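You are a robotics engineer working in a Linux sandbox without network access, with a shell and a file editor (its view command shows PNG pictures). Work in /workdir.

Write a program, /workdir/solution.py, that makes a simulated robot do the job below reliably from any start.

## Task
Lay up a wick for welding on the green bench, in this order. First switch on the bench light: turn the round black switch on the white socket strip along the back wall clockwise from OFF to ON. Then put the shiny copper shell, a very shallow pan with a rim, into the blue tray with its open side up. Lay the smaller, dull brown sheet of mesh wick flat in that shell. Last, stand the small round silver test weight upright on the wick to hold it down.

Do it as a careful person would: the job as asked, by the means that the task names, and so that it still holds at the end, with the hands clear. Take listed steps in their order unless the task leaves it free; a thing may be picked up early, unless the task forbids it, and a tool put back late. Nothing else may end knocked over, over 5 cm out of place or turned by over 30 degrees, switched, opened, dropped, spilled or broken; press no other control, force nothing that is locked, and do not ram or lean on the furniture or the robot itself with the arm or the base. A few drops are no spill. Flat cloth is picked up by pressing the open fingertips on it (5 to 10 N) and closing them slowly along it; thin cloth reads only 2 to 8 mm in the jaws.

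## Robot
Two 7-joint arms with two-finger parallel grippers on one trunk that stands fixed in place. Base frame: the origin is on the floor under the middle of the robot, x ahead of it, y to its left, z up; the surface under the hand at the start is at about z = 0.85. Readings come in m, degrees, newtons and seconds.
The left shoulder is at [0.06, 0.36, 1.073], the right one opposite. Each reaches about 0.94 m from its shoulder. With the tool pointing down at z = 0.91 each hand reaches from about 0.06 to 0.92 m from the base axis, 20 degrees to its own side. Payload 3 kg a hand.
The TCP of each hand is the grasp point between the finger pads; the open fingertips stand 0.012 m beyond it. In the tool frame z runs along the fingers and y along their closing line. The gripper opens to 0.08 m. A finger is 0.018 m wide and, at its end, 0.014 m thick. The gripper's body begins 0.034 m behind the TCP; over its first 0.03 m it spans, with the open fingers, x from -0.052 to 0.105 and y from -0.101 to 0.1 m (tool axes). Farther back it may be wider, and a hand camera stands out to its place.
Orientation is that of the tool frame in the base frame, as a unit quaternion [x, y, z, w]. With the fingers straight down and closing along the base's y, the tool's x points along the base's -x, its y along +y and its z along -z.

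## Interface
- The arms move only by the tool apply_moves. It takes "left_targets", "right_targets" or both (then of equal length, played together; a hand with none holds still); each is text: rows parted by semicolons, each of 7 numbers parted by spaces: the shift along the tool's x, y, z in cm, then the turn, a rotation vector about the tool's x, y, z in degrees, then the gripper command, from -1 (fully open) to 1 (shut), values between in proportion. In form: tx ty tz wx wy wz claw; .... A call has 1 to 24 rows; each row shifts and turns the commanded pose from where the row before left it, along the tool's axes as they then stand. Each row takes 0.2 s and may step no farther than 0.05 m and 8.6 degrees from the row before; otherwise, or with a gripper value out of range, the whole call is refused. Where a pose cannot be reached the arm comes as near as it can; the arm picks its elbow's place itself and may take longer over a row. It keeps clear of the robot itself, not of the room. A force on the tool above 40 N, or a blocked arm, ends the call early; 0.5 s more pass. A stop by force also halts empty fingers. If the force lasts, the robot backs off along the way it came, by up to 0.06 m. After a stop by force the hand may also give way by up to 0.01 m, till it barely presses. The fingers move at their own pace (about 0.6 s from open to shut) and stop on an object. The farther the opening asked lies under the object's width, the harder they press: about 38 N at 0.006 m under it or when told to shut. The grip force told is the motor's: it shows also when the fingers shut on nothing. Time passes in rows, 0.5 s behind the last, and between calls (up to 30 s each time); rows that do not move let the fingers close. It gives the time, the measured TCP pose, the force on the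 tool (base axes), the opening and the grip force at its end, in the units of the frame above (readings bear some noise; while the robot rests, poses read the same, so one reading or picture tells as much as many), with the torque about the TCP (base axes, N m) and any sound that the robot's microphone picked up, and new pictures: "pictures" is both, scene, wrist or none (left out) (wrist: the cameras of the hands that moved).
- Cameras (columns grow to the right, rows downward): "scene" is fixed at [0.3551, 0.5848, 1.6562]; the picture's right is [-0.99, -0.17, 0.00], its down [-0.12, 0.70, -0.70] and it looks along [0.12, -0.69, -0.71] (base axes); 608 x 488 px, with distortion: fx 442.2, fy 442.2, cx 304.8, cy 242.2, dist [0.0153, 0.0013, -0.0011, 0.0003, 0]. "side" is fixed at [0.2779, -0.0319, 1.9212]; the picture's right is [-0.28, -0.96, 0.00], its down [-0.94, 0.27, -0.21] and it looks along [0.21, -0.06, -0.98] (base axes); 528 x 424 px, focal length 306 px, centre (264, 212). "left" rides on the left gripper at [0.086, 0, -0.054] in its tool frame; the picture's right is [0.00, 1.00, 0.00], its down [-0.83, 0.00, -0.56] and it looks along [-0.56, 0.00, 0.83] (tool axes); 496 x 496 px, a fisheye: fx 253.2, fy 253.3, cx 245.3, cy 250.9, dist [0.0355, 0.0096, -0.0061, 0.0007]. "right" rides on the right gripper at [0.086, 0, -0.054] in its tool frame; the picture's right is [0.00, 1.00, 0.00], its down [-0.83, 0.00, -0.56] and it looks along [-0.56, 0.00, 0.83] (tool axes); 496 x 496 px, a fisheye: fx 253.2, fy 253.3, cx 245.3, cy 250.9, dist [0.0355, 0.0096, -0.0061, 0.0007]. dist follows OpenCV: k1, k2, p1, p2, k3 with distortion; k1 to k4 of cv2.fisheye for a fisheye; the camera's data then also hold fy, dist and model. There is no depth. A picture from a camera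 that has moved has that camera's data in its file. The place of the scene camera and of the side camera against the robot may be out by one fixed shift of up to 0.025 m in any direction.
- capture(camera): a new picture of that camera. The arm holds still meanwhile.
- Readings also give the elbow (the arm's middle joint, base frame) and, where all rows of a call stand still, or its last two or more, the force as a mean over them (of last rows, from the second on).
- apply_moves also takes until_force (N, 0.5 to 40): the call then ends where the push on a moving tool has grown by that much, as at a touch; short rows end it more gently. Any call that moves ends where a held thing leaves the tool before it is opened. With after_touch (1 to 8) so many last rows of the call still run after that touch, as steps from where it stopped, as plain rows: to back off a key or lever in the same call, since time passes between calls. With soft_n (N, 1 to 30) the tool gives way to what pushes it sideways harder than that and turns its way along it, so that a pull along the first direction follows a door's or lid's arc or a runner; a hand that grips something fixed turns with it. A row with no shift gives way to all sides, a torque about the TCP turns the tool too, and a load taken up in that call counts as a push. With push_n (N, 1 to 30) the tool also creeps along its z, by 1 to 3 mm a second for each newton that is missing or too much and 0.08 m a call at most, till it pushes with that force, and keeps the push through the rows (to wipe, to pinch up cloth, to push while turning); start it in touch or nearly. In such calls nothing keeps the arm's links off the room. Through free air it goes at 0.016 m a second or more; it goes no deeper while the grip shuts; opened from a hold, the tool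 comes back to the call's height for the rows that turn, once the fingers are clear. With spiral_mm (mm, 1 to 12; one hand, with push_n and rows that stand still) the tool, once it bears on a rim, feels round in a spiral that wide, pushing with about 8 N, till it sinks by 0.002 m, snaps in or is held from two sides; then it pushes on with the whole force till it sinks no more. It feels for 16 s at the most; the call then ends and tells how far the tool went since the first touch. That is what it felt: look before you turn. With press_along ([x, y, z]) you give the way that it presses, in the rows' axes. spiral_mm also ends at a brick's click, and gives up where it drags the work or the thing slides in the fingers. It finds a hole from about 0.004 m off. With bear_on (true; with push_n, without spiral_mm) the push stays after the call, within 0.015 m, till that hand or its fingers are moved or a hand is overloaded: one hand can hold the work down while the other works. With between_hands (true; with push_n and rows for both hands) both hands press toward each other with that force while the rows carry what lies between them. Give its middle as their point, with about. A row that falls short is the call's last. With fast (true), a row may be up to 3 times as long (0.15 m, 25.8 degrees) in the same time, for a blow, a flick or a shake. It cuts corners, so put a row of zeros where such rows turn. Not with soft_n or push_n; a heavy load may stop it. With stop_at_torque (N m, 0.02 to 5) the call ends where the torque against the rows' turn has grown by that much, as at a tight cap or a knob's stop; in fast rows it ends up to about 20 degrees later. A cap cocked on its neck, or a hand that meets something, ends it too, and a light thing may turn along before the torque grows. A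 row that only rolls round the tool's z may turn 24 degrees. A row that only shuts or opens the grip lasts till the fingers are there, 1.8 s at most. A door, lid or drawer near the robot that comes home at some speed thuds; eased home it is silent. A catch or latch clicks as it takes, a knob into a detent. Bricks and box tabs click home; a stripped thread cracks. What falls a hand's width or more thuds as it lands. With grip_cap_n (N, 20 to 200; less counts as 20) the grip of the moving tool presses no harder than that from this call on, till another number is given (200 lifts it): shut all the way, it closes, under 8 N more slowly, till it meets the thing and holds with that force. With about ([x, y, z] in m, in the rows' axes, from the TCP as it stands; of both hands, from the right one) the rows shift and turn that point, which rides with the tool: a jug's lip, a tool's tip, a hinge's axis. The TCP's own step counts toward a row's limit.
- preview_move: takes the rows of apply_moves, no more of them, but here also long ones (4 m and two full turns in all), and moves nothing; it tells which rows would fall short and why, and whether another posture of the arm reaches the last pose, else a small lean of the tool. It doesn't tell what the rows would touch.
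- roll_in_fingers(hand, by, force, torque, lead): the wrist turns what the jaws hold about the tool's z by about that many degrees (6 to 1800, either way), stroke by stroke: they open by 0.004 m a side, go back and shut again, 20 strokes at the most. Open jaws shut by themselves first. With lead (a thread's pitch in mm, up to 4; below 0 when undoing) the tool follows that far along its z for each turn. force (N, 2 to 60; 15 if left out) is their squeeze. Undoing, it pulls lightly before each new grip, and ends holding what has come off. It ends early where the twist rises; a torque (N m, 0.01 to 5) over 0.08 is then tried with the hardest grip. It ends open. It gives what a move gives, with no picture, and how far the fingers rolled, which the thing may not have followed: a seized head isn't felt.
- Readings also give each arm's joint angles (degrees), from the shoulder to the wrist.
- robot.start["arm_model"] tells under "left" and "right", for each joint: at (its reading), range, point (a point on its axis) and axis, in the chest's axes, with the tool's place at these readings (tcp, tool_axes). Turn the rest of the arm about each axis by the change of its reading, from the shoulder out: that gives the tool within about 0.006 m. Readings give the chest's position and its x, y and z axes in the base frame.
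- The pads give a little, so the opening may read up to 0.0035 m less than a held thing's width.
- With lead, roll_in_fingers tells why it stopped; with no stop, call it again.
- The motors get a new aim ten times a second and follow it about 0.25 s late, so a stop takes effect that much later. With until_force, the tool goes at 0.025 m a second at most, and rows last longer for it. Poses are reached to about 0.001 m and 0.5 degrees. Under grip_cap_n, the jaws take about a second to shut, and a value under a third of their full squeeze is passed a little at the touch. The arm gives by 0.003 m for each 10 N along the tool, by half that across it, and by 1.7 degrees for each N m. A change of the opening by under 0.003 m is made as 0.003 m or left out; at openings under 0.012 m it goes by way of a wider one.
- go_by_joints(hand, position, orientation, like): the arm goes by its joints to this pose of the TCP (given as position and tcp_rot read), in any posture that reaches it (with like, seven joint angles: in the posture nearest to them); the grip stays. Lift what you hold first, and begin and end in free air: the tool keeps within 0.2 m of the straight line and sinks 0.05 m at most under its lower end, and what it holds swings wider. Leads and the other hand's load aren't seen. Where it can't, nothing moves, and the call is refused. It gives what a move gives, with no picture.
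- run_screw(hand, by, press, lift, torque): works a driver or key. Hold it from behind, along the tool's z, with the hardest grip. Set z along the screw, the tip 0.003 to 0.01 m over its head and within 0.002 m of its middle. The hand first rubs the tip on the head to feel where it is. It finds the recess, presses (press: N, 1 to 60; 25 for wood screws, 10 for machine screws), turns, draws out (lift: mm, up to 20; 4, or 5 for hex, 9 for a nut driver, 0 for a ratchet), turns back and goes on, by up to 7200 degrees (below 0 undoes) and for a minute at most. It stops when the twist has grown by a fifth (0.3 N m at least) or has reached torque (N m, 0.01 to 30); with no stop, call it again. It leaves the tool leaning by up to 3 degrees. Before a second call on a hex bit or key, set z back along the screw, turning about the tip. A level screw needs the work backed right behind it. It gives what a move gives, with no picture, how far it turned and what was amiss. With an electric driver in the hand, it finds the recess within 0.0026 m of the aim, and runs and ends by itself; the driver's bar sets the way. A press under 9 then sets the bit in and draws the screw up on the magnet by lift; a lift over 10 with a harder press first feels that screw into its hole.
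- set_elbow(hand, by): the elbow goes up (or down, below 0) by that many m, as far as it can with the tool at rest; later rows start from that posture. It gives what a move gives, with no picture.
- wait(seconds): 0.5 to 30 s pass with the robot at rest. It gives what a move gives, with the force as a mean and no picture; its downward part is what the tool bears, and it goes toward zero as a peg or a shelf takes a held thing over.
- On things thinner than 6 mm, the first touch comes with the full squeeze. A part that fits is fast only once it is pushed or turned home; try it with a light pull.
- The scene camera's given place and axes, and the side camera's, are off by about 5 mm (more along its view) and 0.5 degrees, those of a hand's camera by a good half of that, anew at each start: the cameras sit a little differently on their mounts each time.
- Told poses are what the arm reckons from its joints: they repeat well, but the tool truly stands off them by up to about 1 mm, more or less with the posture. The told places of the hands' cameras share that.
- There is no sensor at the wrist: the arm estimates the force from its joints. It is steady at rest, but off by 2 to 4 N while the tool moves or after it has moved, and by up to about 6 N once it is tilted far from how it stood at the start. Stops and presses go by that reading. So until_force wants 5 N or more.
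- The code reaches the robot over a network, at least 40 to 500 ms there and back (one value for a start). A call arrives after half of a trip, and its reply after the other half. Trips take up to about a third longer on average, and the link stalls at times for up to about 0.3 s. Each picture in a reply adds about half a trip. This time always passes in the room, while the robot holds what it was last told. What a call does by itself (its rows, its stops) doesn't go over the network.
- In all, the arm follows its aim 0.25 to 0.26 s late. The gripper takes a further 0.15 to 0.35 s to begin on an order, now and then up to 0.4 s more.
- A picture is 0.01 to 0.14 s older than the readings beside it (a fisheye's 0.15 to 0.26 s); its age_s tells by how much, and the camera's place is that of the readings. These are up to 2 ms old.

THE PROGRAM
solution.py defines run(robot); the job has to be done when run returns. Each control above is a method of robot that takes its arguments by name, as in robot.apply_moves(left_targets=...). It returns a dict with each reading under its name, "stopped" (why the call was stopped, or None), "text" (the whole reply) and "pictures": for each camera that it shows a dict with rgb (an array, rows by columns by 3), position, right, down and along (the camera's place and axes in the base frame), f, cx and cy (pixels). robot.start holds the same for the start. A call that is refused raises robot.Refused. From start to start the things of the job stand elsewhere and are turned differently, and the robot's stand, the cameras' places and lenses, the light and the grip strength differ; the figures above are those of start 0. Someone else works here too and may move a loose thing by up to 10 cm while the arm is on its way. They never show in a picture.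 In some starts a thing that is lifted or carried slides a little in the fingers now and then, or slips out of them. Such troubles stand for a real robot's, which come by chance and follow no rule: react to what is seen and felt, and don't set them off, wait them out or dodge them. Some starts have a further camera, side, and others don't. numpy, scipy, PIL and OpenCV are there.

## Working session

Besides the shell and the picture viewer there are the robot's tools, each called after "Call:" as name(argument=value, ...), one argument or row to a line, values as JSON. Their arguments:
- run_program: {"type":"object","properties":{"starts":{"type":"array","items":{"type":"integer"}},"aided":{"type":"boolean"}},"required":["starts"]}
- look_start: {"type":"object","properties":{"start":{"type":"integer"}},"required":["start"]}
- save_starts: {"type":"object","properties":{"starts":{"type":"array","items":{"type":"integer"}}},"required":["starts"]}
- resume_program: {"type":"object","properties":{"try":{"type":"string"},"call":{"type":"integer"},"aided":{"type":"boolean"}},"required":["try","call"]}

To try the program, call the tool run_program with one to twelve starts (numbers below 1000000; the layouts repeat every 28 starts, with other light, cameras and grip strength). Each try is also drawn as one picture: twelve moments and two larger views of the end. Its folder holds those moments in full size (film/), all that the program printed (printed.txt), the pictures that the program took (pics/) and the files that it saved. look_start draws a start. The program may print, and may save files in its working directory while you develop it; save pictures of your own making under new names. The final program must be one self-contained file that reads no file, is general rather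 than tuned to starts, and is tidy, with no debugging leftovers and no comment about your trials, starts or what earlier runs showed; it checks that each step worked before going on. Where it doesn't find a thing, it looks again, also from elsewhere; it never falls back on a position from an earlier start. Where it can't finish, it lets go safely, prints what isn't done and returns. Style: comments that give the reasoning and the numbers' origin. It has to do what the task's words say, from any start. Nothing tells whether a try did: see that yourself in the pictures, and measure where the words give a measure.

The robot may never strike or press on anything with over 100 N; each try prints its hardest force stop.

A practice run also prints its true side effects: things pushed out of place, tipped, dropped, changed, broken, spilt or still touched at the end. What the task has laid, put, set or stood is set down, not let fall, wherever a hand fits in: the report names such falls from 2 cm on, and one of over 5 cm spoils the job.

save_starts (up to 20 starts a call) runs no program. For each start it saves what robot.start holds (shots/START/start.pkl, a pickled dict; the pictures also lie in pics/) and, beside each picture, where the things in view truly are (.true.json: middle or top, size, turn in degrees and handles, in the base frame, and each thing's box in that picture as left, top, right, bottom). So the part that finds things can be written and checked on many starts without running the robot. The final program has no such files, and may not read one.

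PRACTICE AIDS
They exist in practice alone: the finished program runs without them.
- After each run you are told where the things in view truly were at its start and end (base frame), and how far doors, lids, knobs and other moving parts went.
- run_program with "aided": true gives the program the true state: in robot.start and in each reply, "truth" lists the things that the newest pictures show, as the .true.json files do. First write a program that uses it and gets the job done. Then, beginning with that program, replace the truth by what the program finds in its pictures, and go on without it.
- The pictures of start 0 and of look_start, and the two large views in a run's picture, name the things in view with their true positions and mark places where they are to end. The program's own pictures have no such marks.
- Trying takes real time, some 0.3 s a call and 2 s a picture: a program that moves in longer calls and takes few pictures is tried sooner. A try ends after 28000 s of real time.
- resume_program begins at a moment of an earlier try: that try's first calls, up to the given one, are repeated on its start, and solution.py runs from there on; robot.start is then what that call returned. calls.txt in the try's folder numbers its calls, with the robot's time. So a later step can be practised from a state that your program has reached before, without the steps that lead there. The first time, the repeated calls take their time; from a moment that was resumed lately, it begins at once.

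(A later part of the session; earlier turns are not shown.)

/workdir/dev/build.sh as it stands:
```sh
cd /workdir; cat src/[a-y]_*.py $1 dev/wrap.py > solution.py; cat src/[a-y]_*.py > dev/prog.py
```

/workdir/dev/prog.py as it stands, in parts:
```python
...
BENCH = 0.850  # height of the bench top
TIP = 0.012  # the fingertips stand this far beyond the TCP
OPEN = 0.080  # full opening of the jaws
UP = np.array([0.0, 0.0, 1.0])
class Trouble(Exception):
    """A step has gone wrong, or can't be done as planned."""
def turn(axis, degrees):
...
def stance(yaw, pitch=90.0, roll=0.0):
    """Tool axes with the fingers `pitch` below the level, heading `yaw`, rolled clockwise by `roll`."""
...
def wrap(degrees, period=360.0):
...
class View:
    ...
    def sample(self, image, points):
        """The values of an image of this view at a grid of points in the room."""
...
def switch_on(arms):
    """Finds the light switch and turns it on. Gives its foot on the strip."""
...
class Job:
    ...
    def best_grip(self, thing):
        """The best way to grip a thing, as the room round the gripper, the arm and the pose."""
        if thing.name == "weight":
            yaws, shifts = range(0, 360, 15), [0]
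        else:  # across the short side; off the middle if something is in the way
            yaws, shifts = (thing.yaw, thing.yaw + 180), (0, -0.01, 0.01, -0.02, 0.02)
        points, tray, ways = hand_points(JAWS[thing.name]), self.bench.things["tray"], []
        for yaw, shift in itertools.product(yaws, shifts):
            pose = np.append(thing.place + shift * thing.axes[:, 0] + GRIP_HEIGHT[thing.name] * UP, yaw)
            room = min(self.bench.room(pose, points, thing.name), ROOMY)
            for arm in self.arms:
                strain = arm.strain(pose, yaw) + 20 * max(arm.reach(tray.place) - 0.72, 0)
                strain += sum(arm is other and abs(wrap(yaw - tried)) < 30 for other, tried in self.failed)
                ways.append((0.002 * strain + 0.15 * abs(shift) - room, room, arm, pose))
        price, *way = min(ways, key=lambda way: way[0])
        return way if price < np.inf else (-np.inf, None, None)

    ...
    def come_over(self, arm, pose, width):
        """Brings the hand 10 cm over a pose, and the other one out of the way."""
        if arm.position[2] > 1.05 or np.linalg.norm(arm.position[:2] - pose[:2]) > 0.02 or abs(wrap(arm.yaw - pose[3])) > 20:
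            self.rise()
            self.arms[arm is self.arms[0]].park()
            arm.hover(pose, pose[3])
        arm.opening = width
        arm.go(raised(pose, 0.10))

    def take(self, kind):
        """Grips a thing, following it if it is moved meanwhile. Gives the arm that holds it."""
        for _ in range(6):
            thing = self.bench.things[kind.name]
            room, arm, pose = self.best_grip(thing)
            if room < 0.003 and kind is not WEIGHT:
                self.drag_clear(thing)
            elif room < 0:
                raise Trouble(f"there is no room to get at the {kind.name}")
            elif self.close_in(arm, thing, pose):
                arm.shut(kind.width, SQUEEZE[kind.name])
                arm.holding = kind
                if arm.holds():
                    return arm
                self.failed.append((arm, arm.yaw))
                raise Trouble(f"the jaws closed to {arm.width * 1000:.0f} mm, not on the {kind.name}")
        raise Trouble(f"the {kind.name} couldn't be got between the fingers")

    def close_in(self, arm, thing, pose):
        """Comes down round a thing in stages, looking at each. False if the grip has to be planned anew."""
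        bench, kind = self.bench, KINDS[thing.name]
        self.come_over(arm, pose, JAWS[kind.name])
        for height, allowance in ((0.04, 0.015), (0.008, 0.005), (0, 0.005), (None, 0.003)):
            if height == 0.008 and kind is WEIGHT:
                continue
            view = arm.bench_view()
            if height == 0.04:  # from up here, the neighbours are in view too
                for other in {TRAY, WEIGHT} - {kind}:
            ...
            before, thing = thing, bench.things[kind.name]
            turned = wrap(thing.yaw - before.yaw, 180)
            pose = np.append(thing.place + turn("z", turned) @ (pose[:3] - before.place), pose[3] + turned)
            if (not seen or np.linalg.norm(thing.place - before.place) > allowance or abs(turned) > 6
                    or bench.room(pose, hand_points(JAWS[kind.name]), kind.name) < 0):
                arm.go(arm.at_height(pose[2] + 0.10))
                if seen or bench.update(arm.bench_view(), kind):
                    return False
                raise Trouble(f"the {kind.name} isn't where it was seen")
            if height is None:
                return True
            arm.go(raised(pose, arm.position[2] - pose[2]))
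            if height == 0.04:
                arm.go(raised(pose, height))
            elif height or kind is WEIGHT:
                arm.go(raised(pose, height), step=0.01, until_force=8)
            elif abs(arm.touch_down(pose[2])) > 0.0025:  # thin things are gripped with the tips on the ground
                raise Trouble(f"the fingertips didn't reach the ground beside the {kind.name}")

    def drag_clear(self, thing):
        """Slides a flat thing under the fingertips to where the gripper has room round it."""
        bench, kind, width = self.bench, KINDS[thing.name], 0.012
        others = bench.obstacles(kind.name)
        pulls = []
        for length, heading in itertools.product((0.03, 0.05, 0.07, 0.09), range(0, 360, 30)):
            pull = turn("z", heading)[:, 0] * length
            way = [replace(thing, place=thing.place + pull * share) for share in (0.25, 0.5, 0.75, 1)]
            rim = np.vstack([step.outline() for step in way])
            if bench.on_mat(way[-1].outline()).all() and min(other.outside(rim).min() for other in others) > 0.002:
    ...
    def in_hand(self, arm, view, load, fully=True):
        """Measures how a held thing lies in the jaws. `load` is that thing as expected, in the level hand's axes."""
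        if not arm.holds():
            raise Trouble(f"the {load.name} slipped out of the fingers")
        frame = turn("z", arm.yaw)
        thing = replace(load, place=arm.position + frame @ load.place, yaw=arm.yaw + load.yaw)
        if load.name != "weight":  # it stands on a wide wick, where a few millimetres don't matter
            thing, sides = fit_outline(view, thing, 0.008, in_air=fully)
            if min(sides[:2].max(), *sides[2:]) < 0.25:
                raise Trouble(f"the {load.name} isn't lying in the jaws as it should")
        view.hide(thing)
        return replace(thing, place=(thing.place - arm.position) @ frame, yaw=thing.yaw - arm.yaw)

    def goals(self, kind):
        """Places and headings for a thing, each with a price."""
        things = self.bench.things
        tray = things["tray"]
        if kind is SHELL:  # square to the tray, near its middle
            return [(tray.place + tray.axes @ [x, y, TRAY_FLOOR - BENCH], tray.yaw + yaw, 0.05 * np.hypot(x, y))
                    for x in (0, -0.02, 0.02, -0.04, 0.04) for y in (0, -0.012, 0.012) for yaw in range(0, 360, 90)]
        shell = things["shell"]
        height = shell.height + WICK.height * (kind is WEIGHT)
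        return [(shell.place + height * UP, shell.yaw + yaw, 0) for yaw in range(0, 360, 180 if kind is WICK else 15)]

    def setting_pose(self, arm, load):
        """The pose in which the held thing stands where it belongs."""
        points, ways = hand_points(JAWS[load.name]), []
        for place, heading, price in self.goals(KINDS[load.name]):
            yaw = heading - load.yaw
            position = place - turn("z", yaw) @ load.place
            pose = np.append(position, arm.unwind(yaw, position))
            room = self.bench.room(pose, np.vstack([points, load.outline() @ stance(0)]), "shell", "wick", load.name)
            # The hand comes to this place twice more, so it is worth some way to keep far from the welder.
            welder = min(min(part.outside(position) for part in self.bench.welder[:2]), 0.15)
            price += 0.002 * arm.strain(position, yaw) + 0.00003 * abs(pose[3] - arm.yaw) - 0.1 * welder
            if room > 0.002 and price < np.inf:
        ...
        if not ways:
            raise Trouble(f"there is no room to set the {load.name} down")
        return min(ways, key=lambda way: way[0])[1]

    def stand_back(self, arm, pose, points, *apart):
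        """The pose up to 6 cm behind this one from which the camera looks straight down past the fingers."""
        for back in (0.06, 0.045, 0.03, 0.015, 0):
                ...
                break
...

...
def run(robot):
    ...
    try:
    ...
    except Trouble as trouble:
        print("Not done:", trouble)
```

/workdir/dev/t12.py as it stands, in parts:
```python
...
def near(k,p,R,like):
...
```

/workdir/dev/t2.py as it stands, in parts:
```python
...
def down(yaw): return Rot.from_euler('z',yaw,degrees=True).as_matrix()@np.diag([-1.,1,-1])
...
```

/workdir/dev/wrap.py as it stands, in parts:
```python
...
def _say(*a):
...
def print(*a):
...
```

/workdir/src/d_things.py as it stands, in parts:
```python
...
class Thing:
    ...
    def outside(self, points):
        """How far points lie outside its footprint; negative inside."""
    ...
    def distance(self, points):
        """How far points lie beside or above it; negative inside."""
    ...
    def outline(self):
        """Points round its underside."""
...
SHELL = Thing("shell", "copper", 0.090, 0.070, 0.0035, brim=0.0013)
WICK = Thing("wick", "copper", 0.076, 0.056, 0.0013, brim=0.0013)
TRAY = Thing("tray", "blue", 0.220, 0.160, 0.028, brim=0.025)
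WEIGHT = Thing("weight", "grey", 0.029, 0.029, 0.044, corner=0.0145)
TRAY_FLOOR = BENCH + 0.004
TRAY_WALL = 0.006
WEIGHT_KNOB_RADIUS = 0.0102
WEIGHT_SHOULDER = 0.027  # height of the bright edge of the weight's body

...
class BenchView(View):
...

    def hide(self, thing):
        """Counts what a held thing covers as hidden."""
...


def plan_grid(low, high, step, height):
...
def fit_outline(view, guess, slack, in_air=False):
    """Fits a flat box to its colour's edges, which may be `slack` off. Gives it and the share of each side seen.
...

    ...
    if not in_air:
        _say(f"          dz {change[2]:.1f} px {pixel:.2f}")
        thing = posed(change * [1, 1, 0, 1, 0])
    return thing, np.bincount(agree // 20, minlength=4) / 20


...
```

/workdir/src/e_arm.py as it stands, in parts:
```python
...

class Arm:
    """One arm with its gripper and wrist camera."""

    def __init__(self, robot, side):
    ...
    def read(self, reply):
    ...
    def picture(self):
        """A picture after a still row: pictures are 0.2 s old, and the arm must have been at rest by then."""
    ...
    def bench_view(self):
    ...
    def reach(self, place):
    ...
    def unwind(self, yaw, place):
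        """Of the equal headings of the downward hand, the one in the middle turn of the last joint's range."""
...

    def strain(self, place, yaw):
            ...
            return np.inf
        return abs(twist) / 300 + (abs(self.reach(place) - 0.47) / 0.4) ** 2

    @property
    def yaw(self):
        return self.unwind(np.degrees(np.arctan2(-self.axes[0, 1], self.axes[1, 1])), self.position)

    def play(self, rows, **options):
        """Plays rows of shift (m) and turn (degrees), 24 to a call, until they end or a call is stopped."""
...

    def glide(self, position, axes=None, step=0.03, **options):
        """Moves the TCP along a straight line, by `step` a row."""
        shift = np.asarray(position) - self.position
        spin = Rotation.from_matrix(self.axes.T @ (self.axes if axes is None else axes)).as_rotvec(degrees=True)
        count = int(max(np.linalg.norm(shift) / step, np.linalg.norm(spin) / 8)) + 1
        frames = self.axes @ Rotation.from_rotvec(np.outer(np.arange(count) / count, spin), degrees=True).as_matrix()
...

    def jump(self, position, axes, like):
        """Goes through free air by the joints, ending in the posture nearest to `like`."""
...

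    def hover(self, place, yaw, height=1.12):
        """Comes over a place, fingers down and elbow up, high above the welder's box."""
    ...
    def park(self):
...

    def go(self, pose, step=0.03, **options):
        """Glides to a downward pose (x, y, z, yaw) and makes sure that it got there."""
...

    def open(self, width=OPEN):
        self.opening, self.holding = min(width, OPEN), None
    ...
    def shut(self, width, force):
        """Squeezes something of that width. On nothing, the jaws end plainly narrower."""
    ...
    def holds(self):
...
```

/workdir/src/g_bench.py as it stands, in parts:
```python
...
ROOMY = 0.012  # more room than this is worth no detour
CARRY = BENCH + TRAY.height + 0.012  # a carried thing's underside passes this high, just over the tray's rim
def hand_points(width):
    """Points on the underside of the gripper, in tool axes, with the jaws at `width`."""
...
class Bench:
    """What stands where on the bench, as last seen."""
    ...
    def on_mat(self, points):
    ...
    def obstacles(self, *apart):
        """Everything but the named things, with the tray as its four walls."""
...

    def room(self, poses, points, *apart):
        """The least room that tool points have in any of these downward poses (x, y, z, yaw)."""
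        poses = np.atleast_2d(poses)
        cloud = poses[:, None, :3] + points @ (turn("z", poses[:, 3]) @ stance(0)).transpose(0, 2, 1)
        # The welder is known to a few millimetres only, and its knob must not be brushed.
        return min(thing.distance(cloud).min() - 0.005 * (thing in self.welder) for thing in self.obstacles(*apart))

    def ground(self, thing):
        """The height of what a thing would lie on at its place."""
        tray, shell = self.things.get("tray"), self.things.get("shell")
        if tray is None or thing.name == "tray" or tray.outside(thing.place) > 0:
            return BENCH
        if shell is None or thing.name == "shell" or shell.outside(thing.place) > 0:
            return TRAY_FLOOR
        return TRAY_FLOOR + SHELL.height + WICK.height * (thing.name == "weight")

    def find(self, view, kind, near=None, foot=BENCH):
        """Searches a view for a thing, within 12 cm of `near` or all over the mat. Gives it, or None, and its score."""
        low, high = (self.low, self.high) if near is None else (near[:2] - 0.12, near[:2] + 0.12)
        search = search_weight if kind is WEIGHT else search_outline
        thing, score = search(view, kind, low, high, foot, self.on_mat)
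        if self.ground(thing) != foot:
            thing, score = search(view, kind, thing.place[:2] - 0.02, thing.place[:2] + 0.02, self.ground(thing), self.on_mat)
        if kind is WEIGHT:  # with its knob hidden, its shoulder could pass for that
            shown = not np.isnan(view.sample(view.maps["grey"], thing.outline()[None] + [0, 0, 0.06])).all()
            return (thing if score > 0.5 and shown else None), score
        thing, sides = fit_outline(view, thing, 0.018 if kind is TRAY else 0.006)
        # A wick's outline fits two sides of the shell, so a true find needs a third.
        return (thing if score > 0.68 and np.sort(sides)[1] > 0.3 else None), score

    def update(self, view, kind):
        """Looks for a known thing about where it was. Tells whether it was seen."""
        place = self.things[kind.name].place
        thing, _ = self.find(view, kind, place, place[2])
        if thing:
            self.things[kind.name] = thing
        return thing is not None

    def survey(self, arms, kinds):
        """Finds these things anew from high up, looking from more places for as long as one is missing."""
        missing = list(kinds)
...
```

View /workdir/dev/m.png

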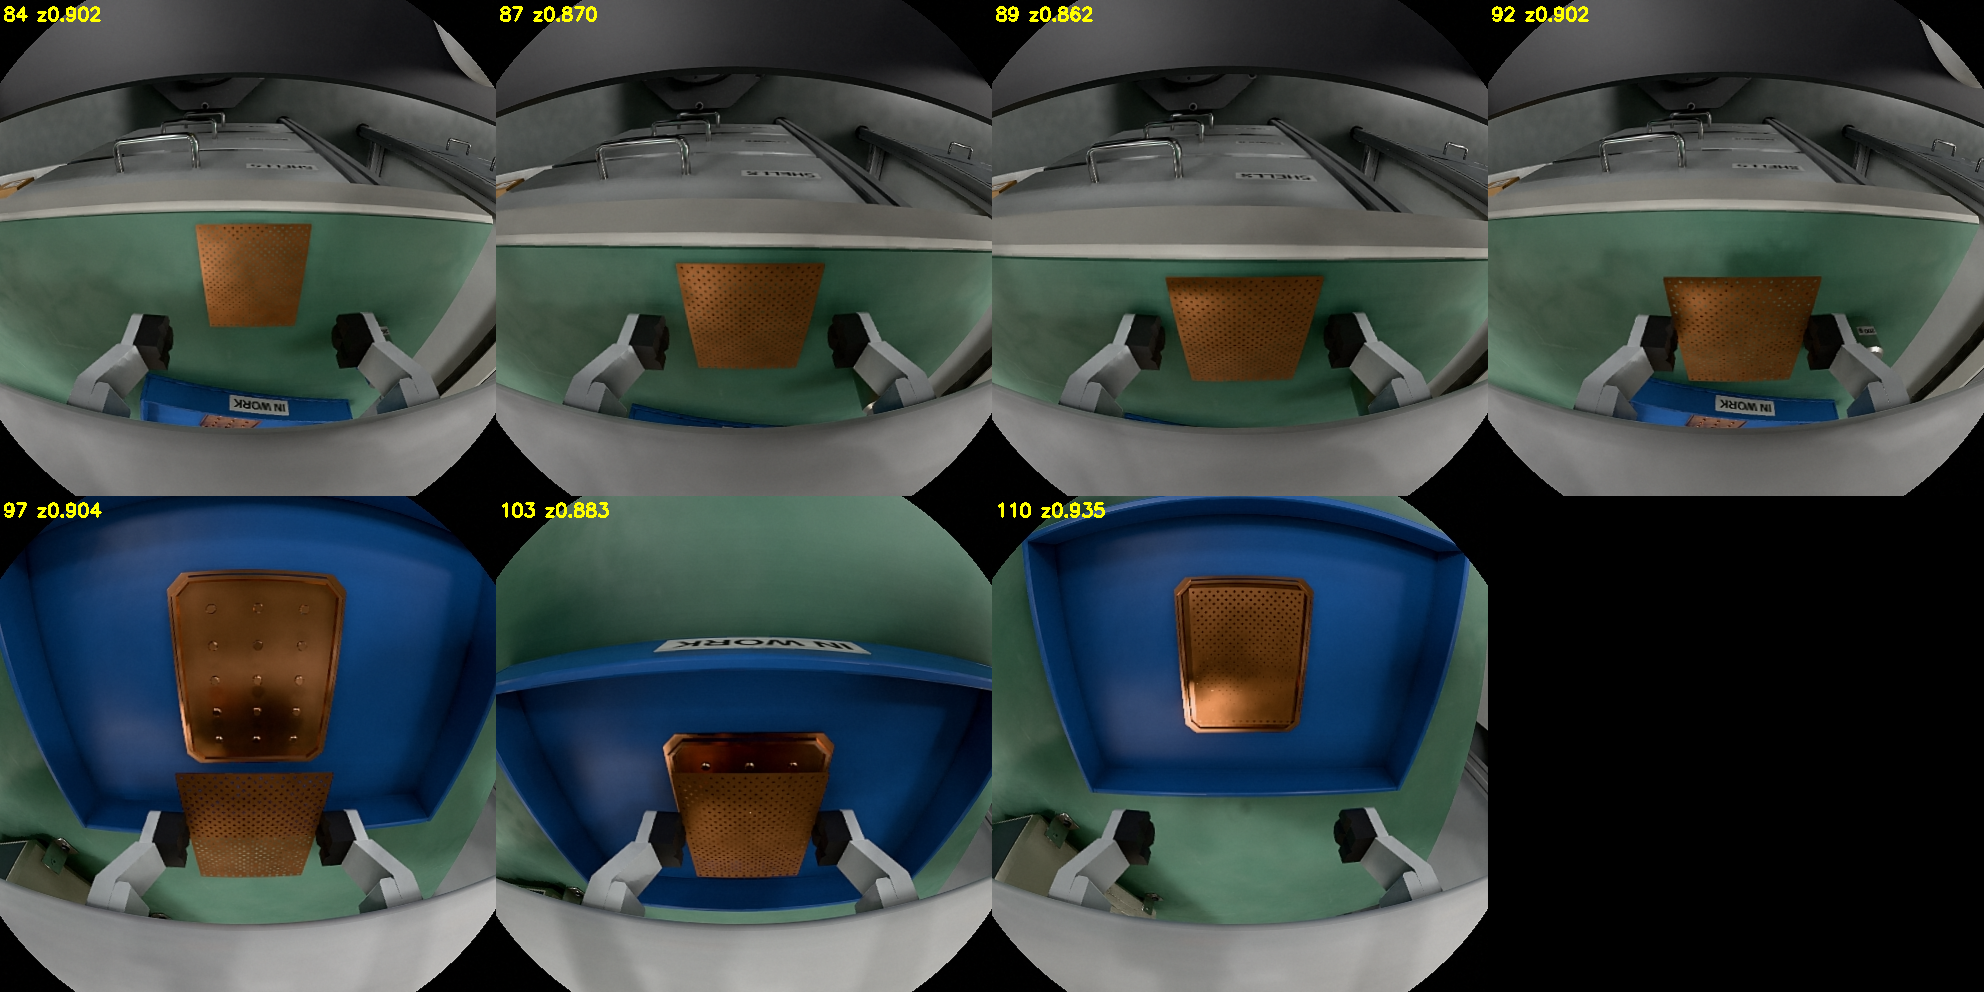

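```bash
cd /workdir && cp -r src src_v1 && python3 - <<'E'
import re
p='src/e_arm.py'; s=open(p).read()
s=s.replace('''class Arm:
    """One arm with its gripper and wrist camera."""
''','''def straight(start, axes, end, end_axes, step):
    """Rows that lead the TCP along a straight line, by `step` a row."""
    shift = np.asarray(end) - start
    spin = Rotation.from_matrix(axes.T @ end_axes).as_rotvec(degrees=True)
    count = int(max(np.linalg.norm(shift) / step, np.linalg.norm(spin) / 8)) + 1
    frames = axes @ Rotation.from_rotvec(np.outer(np.arange(count) / count, spin), degrees=True).as_matrix()
    return [[*shift @ frame / count, *spin / count] for frame in frames]


def raised(pose, by):
    return pose + [0, 0, by, 0]


class Arm:
    """One arm with its gripper and wrist camera. A `pose` is x, y, z and yaw of the TCP, with the fingers down."""
''')
s=s.replace('''        return abs(twist) / 300 + (abs(self.reach(place) - 0.47) / 0.4) ** 2
''','''        # Close to the shoulder the elbow is folded to its end, and the force estimate gets poor.
        return abs(twist) / 300 + ((self.reach(place) - 0.47) / 0.4) ** 2 + 15 * max(0.35 - self.reach(place), 0)
''')
s=s.replace('''    def play(self, rows''','''    @property
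    def pose(self):
        return np.append(self.position, self.yaw)

    def play(self, rows''')
a=s.index('    def glide(self'); b=s.index('    def jump(self')
s=s[:a]+'''    def glide(self, position, axes=None, step=0.03, **options):
        rows = straight(self.position, self.axes, position, self.axes if axes is None else axes, step)
        return self.play(rows, **options)

'''+s[b:]
a=s.index('    def go(self'); b=s.index('    def open(self')
s=s[:a]+'''    def follow(self, legs, **options):
        """Goes through (pose, step) pairs in one run. Tells whether it was stopped."""
        rows, last, axes = [], self.pose, self.axes
        for pose, step in legs:
            if np.linalg.norm(pose[:3] - last[:3]) > 1e-6:
                rows += straight(last[:3], axes, pose[:3], stance(pose[3]), step)
            else:  # rows that only roll may be longer; a leg of no length is a short rest
                count = int(abs(pose[3] - last[3]) / 20) + 1
                rows += [[0, 0, 0, 0, 0, (last[3] - pose[3]) / count]] * count
            last, axes = pose, stance(pose[3])
        stopped = self.play(rows, **options)["stopped"]
        if self.holding and (not self.holds() or "left the tool" in str(stopped)):
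            raise Trouble(f"the {self.holding.name} slipped out of the fingers")
        return stopped

    def go(self, pose, step=0.03, **options):
        """Glides to a pose and makes sure that it got there."""
        pose = np.append(pose[:3], self.yaw + wrap(pose[3] - self.yaw))
        if np.linalg.norm(self.position - pose[:3]) < 0.001 and abs(self.yaw - pose[3]) < 0.6:  # as near as it gets
            return
        for _ in range(2):
            stopped = self.follow([(pose, step)], **options)
            if not stopped and np.linalg.norm(self.position - pose[:3]) < 0.003:
                return
        raise Trouble(f"the {self.side} hand didn't get where it was sent: {stopped}")

    def at_height(self, height):
        """The pose straight above or below the hand."""
        return raised(self.pose, height - self.position[2])

    def touch_down(self, pose):
        """Lowers the hand till something bears it, gently for the last 4 mm. Gives how far above `pose` that was."""
        pose = np.append(pose[:3], self.yaw + wrap(pose[3] - self.yaw))
        for _ in range(3):  # a stop that comes early may be the force estimate's noise
            height = self.position[2] - pose[2]
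            legs = [(raised(pose, height), 0.005), (raised(pose, 0.004), 0.005)] if height > 0.006 else []
            stopped = self.follow([*legs, (raised(pose, -0.004), 0.0007)], until_force=5)
            if not stopped or self.position[2] - pose[2] < 0.0015 or height - (self.position[2] - pose[2]) < 0.002:
                break
        return self.position[2] - pose[2]

'''+s[b:]
open(p,'w').write(s)

p='src/d_things.py'; s=open(p).read()
s=s.replace('''        _say(f"          dz {change[2]:.1f} px {pixel:.2f}")\n''','')
s=s.replace('''    def hide(self, thing):''','''    def shows(self, thing):
        """Whether the whole top of a thing is in view."""
        return not np.isnan(self.sample(self.maps["grey"], thing.outline()[None] + thing.height * UP)).any()

    def hide(self, thing):''')
open(p,'w').write(s)

p='src/g_bench.py'; s=open(p).read()
a=s.index('    def room(self'); 
s=s[:a]+'''    def room(self, poses, points, *apart):
        """The room that tool points have in each of these poses."""
        poses = np.atleast_2d(poses)
        cloud = poses[:, None, :3] + points @ (turn("z", poses[:, 3]) @ stance(0)).transpose(0, 2, 1)
        # The welder is known to a few millimetres only, and its knob must not be brushed.
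        return np.min([thing.distance(cloud).min(axis=1) - 0.005 * (thing in self.welder)
                       for thing in self.obstacles(*apart)], axis=0)

    def ground(self, thing):
        """The height of what a thing would lie on at its place."""
        tray, shell = self.things.get("tray"), self.things.get("shell")
        if tray is None or thing.name == "tray" or tray.outside(thing.place) > 0:
            return BENCH
        if shell is None or thing.name == "shell" or shell.outside(thing.place) > 0:
            return TRAY_FLOOR
        return TRAY_FLOOR + SHELL.height + WICK.height * (thing.name == "weight")

    def in_place(self, kind):
        """Whether a thing, as last seen, is where the job wants it."""
        below, margin = {SHELL: ("tray", TRAY_WALL - 0.002), WICK: ("shell", SHELL_RIM), WEIGHT: ("wick", 0)}[kind]
        return self.things[below].outside(self.things[kind.name].outline()).max() < -margin

    def find(self, view, kind, near=None, foot=BENCH):
        """Searches a view for a thing, within 12 cm of `near` or all over the mat. Gives it, or None, and its score."""
        low, high = (self.low, self.high) if near is None else (near[:2] - 0.12, near[:2] + 0.12)
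        search = search_weight if kind is WEIGHT else search_outline
        thing, score = search(view, kind, low, high, foot, self.on_mat)
        if self.ground(thing) != foot:
            thing, score = search(view, kind, thing.place[:2] - 0.02, thing.place[:2] + 0.02, self.ground(thing), self.on_mat)
        if kind is WEIGHT:
            return (thing if score > 0.5 else None), score
        thing, sides = fit_outline(view, thing, 0.018 if kind is TRAY else 0.006)
        # A wick's outline fits two sides of the shell, so a true find needs a third.
        return (thing if score > 0.68 and np.sort(sides)[1] > 0.3 else None), score

    def update(self, view, kind):
        """Looks for a known thing about where it was. Tells whether it was seen."""
        place = self.things[kind.name].place
        thing, _ = self.find(view, kind, place, place[2])
        if thing:
            self.things[kind.name] = thing
        return thing is not None

    def confirm(self, view, kind):
        """Measures the tray or the shell anew by what the hand leaves in view. Tells whether it is still there."""
        known, slack = self.things[kind.name], 0.012 if kind is TRAY else 0.006
        thing, sides = fit_outline(view, known, slack)
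        seen = sides[:2].max() > 0.25 and sides[2:].max() > 0.1 and np.linalg.norm(thing.place - known.place) < slack
        if seen:
            self.things[kind.name] = thing
        return seen

    def survey(self, arms, kinds):
        """Finds these things anew from high up, looking from more places for as long as one is missing."""
        missing = list(kinds)
        for x, y, height, yaw in ((0.38, 0.20, 1.12, 0), (0.33, 0.33, 1.10, 25), (0.47, 0.17, 1.10, -15), (0.40, 0.27, 1.22, 50)):
            views = []
            for arm in sorted(arms, key=lambda arm: -arm.sign * arm.position[1]):  # first the one that may be in the way
                arm.hover([x, -arm.sign * y], arm.sign * yaw, height)
                views.append(arm.bench_view())
            for kind in list(missing):
                found = [(score, thing) for thing, score in (self.find(view, kind) for view in views) if thing]
                if found:
                    self.things[kind.name] = max(found, key=lambda item: item[0])[1]
                    missing.remove(kind)
            if not missing:
                return
        raise Trouble("not found: " + ", ".join(kind.name for kind in missing))

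    def route(self, start, end, points, load):
        """Level poses that take a load from `start` to `end`: clear of everything, and over as little as may be."""
        stops = [start[:3], end[:3], *plan_grid(self.low + 0.06, self.high, 0.05, start[2]).reshape(-1, 3)]
        stops.sort(key=lambda stop: np.linalg.norm(stop - start[:3]) + np.linalg.norm(stop - end[:3]))
        below, ways = self.obstacles(load.name, "shell"), []
        for stop in stops[:50]:  # the hand turns at the stop
            corners = np.array([start, [*stop, start[3]], [*stop, end[3]], end])
            poses = np.vstack([np.linspace(a, b, 2 + int(np.linalg.norm((b - a) / [0.016, 0.016, 1, 8])))
                               for a, b in zip(corners, corners[1:])])
            room = self.room(poses, points, load.name)
            over = sum(np.sum(thing.outside(poses[:, :3]) < load.length / 2) for thing in below)
            if room.min() > 0.002:
                ways.append((len(poses) + 3 * over + 1000 * np.maximum(ROOMY - room, 0).sum(), corners))
        if not ways:
            raise Trouble("no clear way across the bench")
        return min(ways, key=lambda way: way[0])[1]


'''
open(p,'w').write(s)
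p='src/d_things.py'; s=open(p).read()
s=s.replace("TRAY_WALL = 0.006\n","TRAY_WALL = 0.006\nSHELL_RIM = 0.003\n")
open(p,'w').write(s)
E
cat > src/h_job.py <<'E'
# ---------------------------------------------------------------------------------------------- the job

JAWS = {"shell": OPEN, "wick": 0.070, "weight": 0.056}  # the opening that each thing is approached with
SQUEEZE = {"shell": 20, "wick": 20, "weight": 40}  # N; the thin parts get the lightest grip there is
GRIP_HEIGHT = {"shell": TIP, "wick": TIP, "weight": 0.020}  # the TCP above the thing's underside
KINDS = {kind.name: kind for kind in (TRAY, SHELL, WICK, WEIGHT)}


class Job:
    """Stacks the things. A `load` is a held thing, with its place and heading in the axes of the level hand."""

    def __init__(self, arms, bench):
        self.arms, self.bench = arms, bench
        self.arm = arms[0]  # the one at work
        self.failed = []  # arm and heading of grips that went wrong, so that another is tried next

    # -- taking

    def goals(self, kind):
        """Places and headings for a thing, each with a price."""
        tray, shell = self.bench.things["tray"], self.bench.things["shell"]
        if kind is SHELL:  # square to the tray, near its middle
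            return [(tray.place + tray.axes @ [x, y, TRAY_FLOOR - BENCH], tray.yaw + yaw, 0.05 * np.hypot(x, y))
                    for x in (0, -0.02, 0.02, -0.04, 0.04) for y in (0, -0.012, 0.012) for yaw in range(0, 360, 90)]
        height = shell.height + WICK.height * (kind is WEIGHT)
        return [(shell.place + height * UP, shell.yaw + yaw, 0) for yaw in range(0, 360, 180 if kind is WICK else 15)]

    def best_grip(self, thing):
        """The best way to grip a thing, as the room round the gripper, the arm and the pose."""
        if thing.name == "weight":
            yaws, shifts = range(0, 360, 15), [0]
        else:  # across the short side; off the middle if something is in the way
            yaws, shifts = (thing.yaw, thing.yaw + 180), (0, -0.01, 0.01, -0.02, 0.02)
        goals = [(place, yaw) for place, yaw, price in self.goals(KINDS[thing.name]) if price == 0]
        points, ways = hand_points(JAWS[thing.name]), []
        for yaw, shift in itertools.product(yaws, shifts):
            pose = np.append(thing.place + shift * thing.axes[:, 0] + GRIP_HEIGHT[thing.name] * UP, yaw)
            room = min(self.bench.room(pose, points, thing.name)[0], ROOMY)
            for arm in self.arms:
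                strain = arm.strain(pose, yaw) + min(
                    arm.strain(*goal) + abs(arm.unwind(goal[1], goal[0]) - arm.unwind(yaw, pose)) / 300 for goal in goals)
                strain += sum(arm is other and abs(wrap(yaw - tried)) < 30 for other, tried in self.failed)
                ways.append((0.002 * strain + 0.15 * abs(shift) - room, room, arm, pose))
        price, *way = min(ways, key=lambda way: way[0])
        return way if price < np.inf else (-np.inf, None, None)

    def rise(self):
        for arm in self.arms:
            if arm.position[2] < 1.09:
                arm.glide([*arm.position[:2], 1.10])

    def come_over(self, arm, pose, width):
        """Brings the hand 10 cm over a pose, and the other one out of the way."""
        self.arm = arm
        if arm.position[2] > 1.05 or np.linalg.norm(arm.position[:2] - pose[:2]) > 0.02 or abs(wrap(arm.yaw - pose[3])) > 20:
            self.rise()
            self.arms[arm is self.arms[0]].park()
            arm.hover(pose, pose[3])
        arm.opening = width
        arm.go(raised(pose, 0.10))

    def approach(self, kind):
        """Brings the open jaws round a thing, following it if it is moved meanwhile."""
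        for _ in range(6):
            thing = self.bench.things[kind.name]
            room, arm, pose = self.best_grip(thing)
            if room < 0.003 and kind is not WEIGHT:
                self.drag_clear(thing)
            elif room < 0:
                raise Trouble(f"there is no room to get at the {kind.name}")
            elif self.close_in(arm, thing, pose):
                return
        raise Trouble(f"the {kind.name} couldn't be got between the fingers")

    def close_in(self, arm, thing, pose):
        """Comes down round a thing in stages, looking at each. False if the grip has to be planned anew."""
        bench, kind = self.bench, KINDS[thing.name]
        self.come_over(arm, pose, JAWS[kind.name])
        for height, allowance in ((0.04, 0.015), (0.008, 0.005), (0, 0.005), (None, 0.003)):
            if height == 0.008 and kind is WEIGHT:
                continue
            view = arm.bench_view()
            if height == 0.04:  # from up here, the neighbours may be in view too
                for other in (TRAY, WEIGHT):
                    if other is not kind and view.shows(bench.things[other.name]):
                        bench.update(view, other)
            seen = bench.update(view, kind)
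            before, thing = thing, bench.things[kind.name]
            turned = wrap(thing.yaw - before.yaw, 180)
            pose = np.append(thing.place + turn("z", turned) @ (pose[:3] - before.place), pose[3] + turned)
            if (not seen or np.linalg.norm(thing.place - before.place) > allowance or abs(turned) > 6
                    or bench.room(pose, hand_points(JAWS[kind.name]), kind.name)[0] < 0):
                arm.go(arm.at_height(pose[2] + 0.10))
                if seen or bench.update(arm.bench_view(), kind):
                    return False
                raise Trouble(f"the {kind.name} isn't where it was seen")
            if height is None:
                return True
            arm.go(raised(pose, arm.position[2] - pose[2]))
            if height == 0.04:
                arm.go(raised(pose, height))
            elif height or kind is WEIGHT:
                arm.go(raised(pose, height), step=0.01, until_force=8)
            elif abs(arm.touch_down(pose)) > 0.0025:  # thin things are gripped with the tips on the ground
                self.failed.append((arm, arm.yaw))
                raise Trouble(f"the fingertips didn't reach the ground beside the {kind.name}")

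    def drag_clear(self, thing):
        """Slides a flat thing under the fingertips to where the gripper has room round it."""
        bench, kind, width = self.bench, KINDS[thing.name], 0.012
        others = bench.obstacles(kind.name)
        pulls = []
        for length, heading in itertools.product((0.03, 0.05, 0.07, 0.09), range(0, 360, 30)):
            pull = turn("z", heading)[:, 0] * length
            way = [replace(thing, place=thing.place + pull * share) for share in (0.25, 0.5, 0.75, 1)]
            rim = np.vstack([step.outline() for step in way])
            if bench.on_mat(way[-1].outline()).all() and min(other.outside(rim).min() for other in others) > 0.002:
                if self.best_grip(way[-1])[0] >= ROOMY:
                    pulls.append(pull)
            if len(pulls) >= 3:
                break
        points, ways = hand_points(width), []
        for pull, yaw, x, y in itertools.product(pulls, range(0, 360, 15), (-0.02, 0, 0.02), (-0.015, 0, 0.015)):
            start = np.append(thing.place + thing.axes @ [x, y, thing.height + TIP], yaw)
            if thing.outside(start[:3] + np.outer([-0.013, 0.013], stance(yaw)[:, 1])).max() < -0.009:  # both tips on it
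                room = min(bench.room(np.linspace(start, start + [*pull, 0], 4), points, kind.name).min(), ROOMY)
                ways += [(room - 0.05 * np.hypot(x, y) - 0.02 * np.linalg.norm(pull) - 0.002 * arm.strain(start, yaw),
                          room, arm, start, pull) for arm in self.arms]
        _, room, arm, start, pull = max(ways, key=lambda way: way[0], default=(0,) * 5)
        if room < 0.002:
            raise Trouble(f"there is no room to get at the {kind.name}")
        self.come_over(arm, start, width)
        for height in (0.006, 0):
            if not bench.update(arm.bench_view(), kind) or np.linalg.norm(bench.things[kind.name].place - thing.place) > 0.004:
                break
            arm.go(raised(start, height), step=0.01, until_force=8) if height else arm.touch_down(start)
        else:
            arm.glide(arm.position + pull, step=0.006, push_n=7)
        arm.glide([*arm.position[:2], start[2] + 0.10])
        if not bench.update(arm.bench_view(), kind):
            raise Trouble(f"the {kind.name} isn't where it was seen")

    # -- carrying and setting down

    def in_room(self, load):
        """A load as it stands in the room."""
        return replace(load, place=self.arm.position + turn("z", self.arm.yaw) @ load.place, yaw=self.arm.yaw + load.yaw)

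    def in_hand(self, view, load):
        """Measures how the load lies in the jaws now, since it may have slid."""
        arm, thing = self.arm, self.in_room(load)
        if not arm.holds():
            raise Trouble(f"the {load.name} slipped out of the fingers")
        if load.name != "weight":  # it stands on a wide wick, where a few millimetres don't matter
            thing, sides = fit_outline(view, thing, 0.008, in_air=True)
            if sides[:2].max() < 0.3 or sides[2:].min() < 0.1:
                raise Trouble(f"the {load.name} isn't lying in the jaws as it should")
        view.hide(thing)
        return replace(thing, place=(thing.place - arm.position) @ turn("z", arm.yaw), yaw=thing.yaw - arm.yaw)

    def setting_pose(self, load):
        """The pose in which the load stands where it belongs."""
        arm, ways = self.arm, []
        points = np.vstack([hand_points(JAWS[load.name]), load.outline() @ stance(0)])
        for place, heading, price in self.goals(KINDS[load.name]):
            yaw = heading - load.yaw
            position = place - turn("z", yaw) @ load.place
            pose = np.append(position, arm.unwind(yaw, position))
            room = self.bench.room(pose, points, "shell", "wick", load.name)[0]
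            # The hand comes to this place twice more, so it is worth some way to keep far from the welder.
            welder = min(min(part.outside(position) for part in self.bench.welder[:2]), 0.15)
            price += 0.002 * arm.strain(position, yaw) + 0.00003 * abs(pose[3] - arm.yaw) - 0.1 * welder
            if room > 0.002 and price < np.inf:
                ways.append((price - min(room, ROOMY) - 0.004 * self.is_over(pose), pose))
        if not ways:
            raise Trouble(f"there is no room to set the {load.name} down")
        return min(ways, key=lambda way: way[0])[1]

    def is_over(self, pose):
        return np.linalg.norm(pose[:2] - self.arm.position[:2]) < 0.008 and abs(pose[3] - self.arm.yaw) < 5

    def way_over(self, load, pose):
        """The legs that lift the load and carry it, level and round whatever is in the way, to over a pose."""
        start = self.arm.at_height(CARRY - load.place[2])
        points = np.vstack([hand_points(load.width), load.outline() @ stance(0)])
        corners = self.bench.route(start, raised(pose, start[2] - pose[2]), points, load)
        return [(start, 0.015), *((corner, 0.04) for corner in corners)]

    def carry(self, legs):
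        stopped = self.arm.follow(legs)
        if stopped:
            raise Trouble(f"the {self.arm.side} hand was stopped on its way: {stopped}")

    def stand_back(self, pose, points, *apart):
        """The pose up to 6 cm behind this one from which the camera looks straight down past the fingers."""
        for back in (0.06, 0.045, 0.03, 0.015, 0):
            behind = pose - np.append(back * stance(pose[3])[:, 0], 0)
            room = self.bench.room(np.linspace(pose, behind, 4), points, *apart).min()
            if room > 0.008 and self.arm.strain(behind, pose[3]) < np.inf:
                break
        return behind

    def aim(self, load):
        """Measures the load and what it goes on, both in one picture. Gives the load and its setting pose."""
        arm, bench = self.arm, self.bench
        below = TRAY if load.name == "shell" else SHELL
        for _ in range(3):
            view = arm.bench_view()
            load = self.in_hand(view, load)
            if not bench.confirm(view, below):  # it has been moved
                points = np.vstack([hand_points(load.width), load.outline() @ stance(0)])
                arm.go(self.stand_back(arm.pose, points, load.name))
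                view = arm.bench_view()
                load = self.in_hand(view, load)
                bench.update(view, TRAY)
                if not bench.update(view, below):
                    raise Trouble(f"the {below.name} isn't where it was seen")
            pose = self.setting_pose(load)
            if self.is_over(pose):
                return load, pose
            self.carry(self.way_over(load, pose))
        raise Trouble(f"the {load.name} couldn't be brought over its place")

    def set_down(self, load, pose):
        """Lowers the load till it is borne, and lets go."""
        early = self.arm.touch_down(pose)
        _say("touch", load.name, round(early * 1000, 1), (load.place * 1000).round(1), round(load.yaw, 1), round(load.pitch, 1))
        self.release(load)

    def release(self, load):
        """Notes where the load has been left, opens the jaws and lifts the hand off it."""
        arm, thing = self.arm, replace(self.in_room(load), pitch=0.0)
        self.bench.things[load.name] = replace(thing, place=np.append(thing.place[:2], self.bench.ground(thing)))
        arm.open(load.width + 0.010)
        arm.glide(arm.position + 0.02 * UP, step=0.005)
        arm.opening = OPEN
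        arm.go(arm.at_height(BENCH + 0.085))

    def move(self, kind):
        """Takes a thing to its place. If that goes wrong while it is held, it is put back where it lay."""
        self.approach(kind)
        arm, source = self.arm, self.arm.pose
        along = ((self.bench.things[kind.name].place - arm.position) @ turn("z", arm.yaw))[0]
        load = replace(kind, place=np.array([along * (kind is not WEIGHT), 0, -GRIP_HEIGHT[kind.name]]))
        legs = self.way_over(load, self.setting_pose(load))
        if kind is not WEIGHT:  # about 5 N more on the tips keep them from riding up over a thin edge
            arm.glide(arm.position - 0.0015 * UP)
        arm.shut(kind.width, SQUEEZE[kind.name])
        arm.holding = kind
        try:
            if not arm.holds():
                self.failed.append((arm, arm.yaw))
                raise Trouble(f"the jaws closed to {arm.width * 1000:.0f} mm, not on the {kind.name}")
            self.carry(legs)
            load, pose = self.aim(load)
            arm.touch_down(pose)
            _say("touch", load.name, round((arm.position - pose[:3])[2] * 1000, 1), (load.place * 1000).round(1), round(load.yaw, 1), round(load.pitch, 1))
        except Trouble:
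            if arm.holds():
                self.carry(self.way_over(load, source))
                arm.touch_down(source)
            raise
        finally:
            self.release(load)

    # -- checking

    def review(self, kind):
        """Sees where a thing has got to, and that what lies under it hasn't been disturbed."""
        arm, bench = self.arm, self.bench
        arm.opening = OPEN
        for height in (0.085, 0.17):
            arm.go(arm.at_height(max(BENCH + height, arm.position[2])))
            arm.go(self.stand_back(arm.pose, hand_points(OPEN)))
            view = arm.bench_view()
            bench.update(view, TRAY)
            if kind is WICK and bench.in_place(WICK) and bench.update(view, SHELL):
                return
            if bench.update(view, kind):
                return
        self.rise()
        bench.survey(self.arms, [TRAY, kind])

    def lay_up(self):
        """Always does the first step that the pictures don't show as done."""
        for _ in range(8):
            todo = [kind for kind in (SHELL, WICK, WEIGHT) if not self.bench.in_place(kind)]
            if not todo:
                return
            try:
                self.move(todo[0])
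                self.failed = []
            except Trouble as trouble:
                print(f"With the {todo[0].name}:", trouble)
            self.review(todo[0])
        raise Trouble(f"the {todo[0].name} could not be placed")


def run(robot):
    arms = [Arm(robot, "left"), Arm(robot, "right")]
    try:
        bench = Bench(switch_on(arms))
        bench.survey(arms, KINDS.values())
        job = Job(arms, bench)
        job.lay_up()
        job.rise()
    except Trouble as trouble:
        print("Not done:", trouble)
E
python3 - <<'E'
p='/workdir/src/h_job.py'; s=open(p).read()
a=s.index('    def set_down(self'); b=s.index('    def release(self')
open(p,'w').write(s[:a]+s[b:])
E
sh dev/build.sh src/z_dbg.py && python3 -c "import solution"
```

```text
(no output)
```

```bash
cd /workdir && python3 - <<'E'
p='/workdir/src/h_job.py'; s=open(p).read()
a=s.index('        self.come_over(arm, start, width)\n'); b=s.index('    # -- carrying and setting down')
s=s[:a]+'''        self.come_over(arm, start, width)
        if bench.confirm(arm.bench_view(), kind):
            arm.go(raised(start, 0.02), step=0.02, until_force=8)
            arm.touch_down(start)
            if bench.confirm(arm.bench_view(), kind):  # on the bare mat the tips would stick
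                arm.glide(arm.position + pull, step=0.006, push_n=7)
            arm.glide(arm.position + 0.10 * UP)
        if not bench.update(arm.bench_view(), kind):
            raise Trouble(f"the {kind.name} isn't where it was seen")

'''+s[b:]
open(p,'w').write(s)
p='/workdir/src/g_bench.py'; s=open(p).read()
s=s.replace('"""Measures the tray or the shell anew by what','"""Measures a flat thing anew by what')
open(p,'w').write(s)
E
sh dev/build.sh src/z_dbg.py && python3 -c "import solution"
```

```text
(no output)
```

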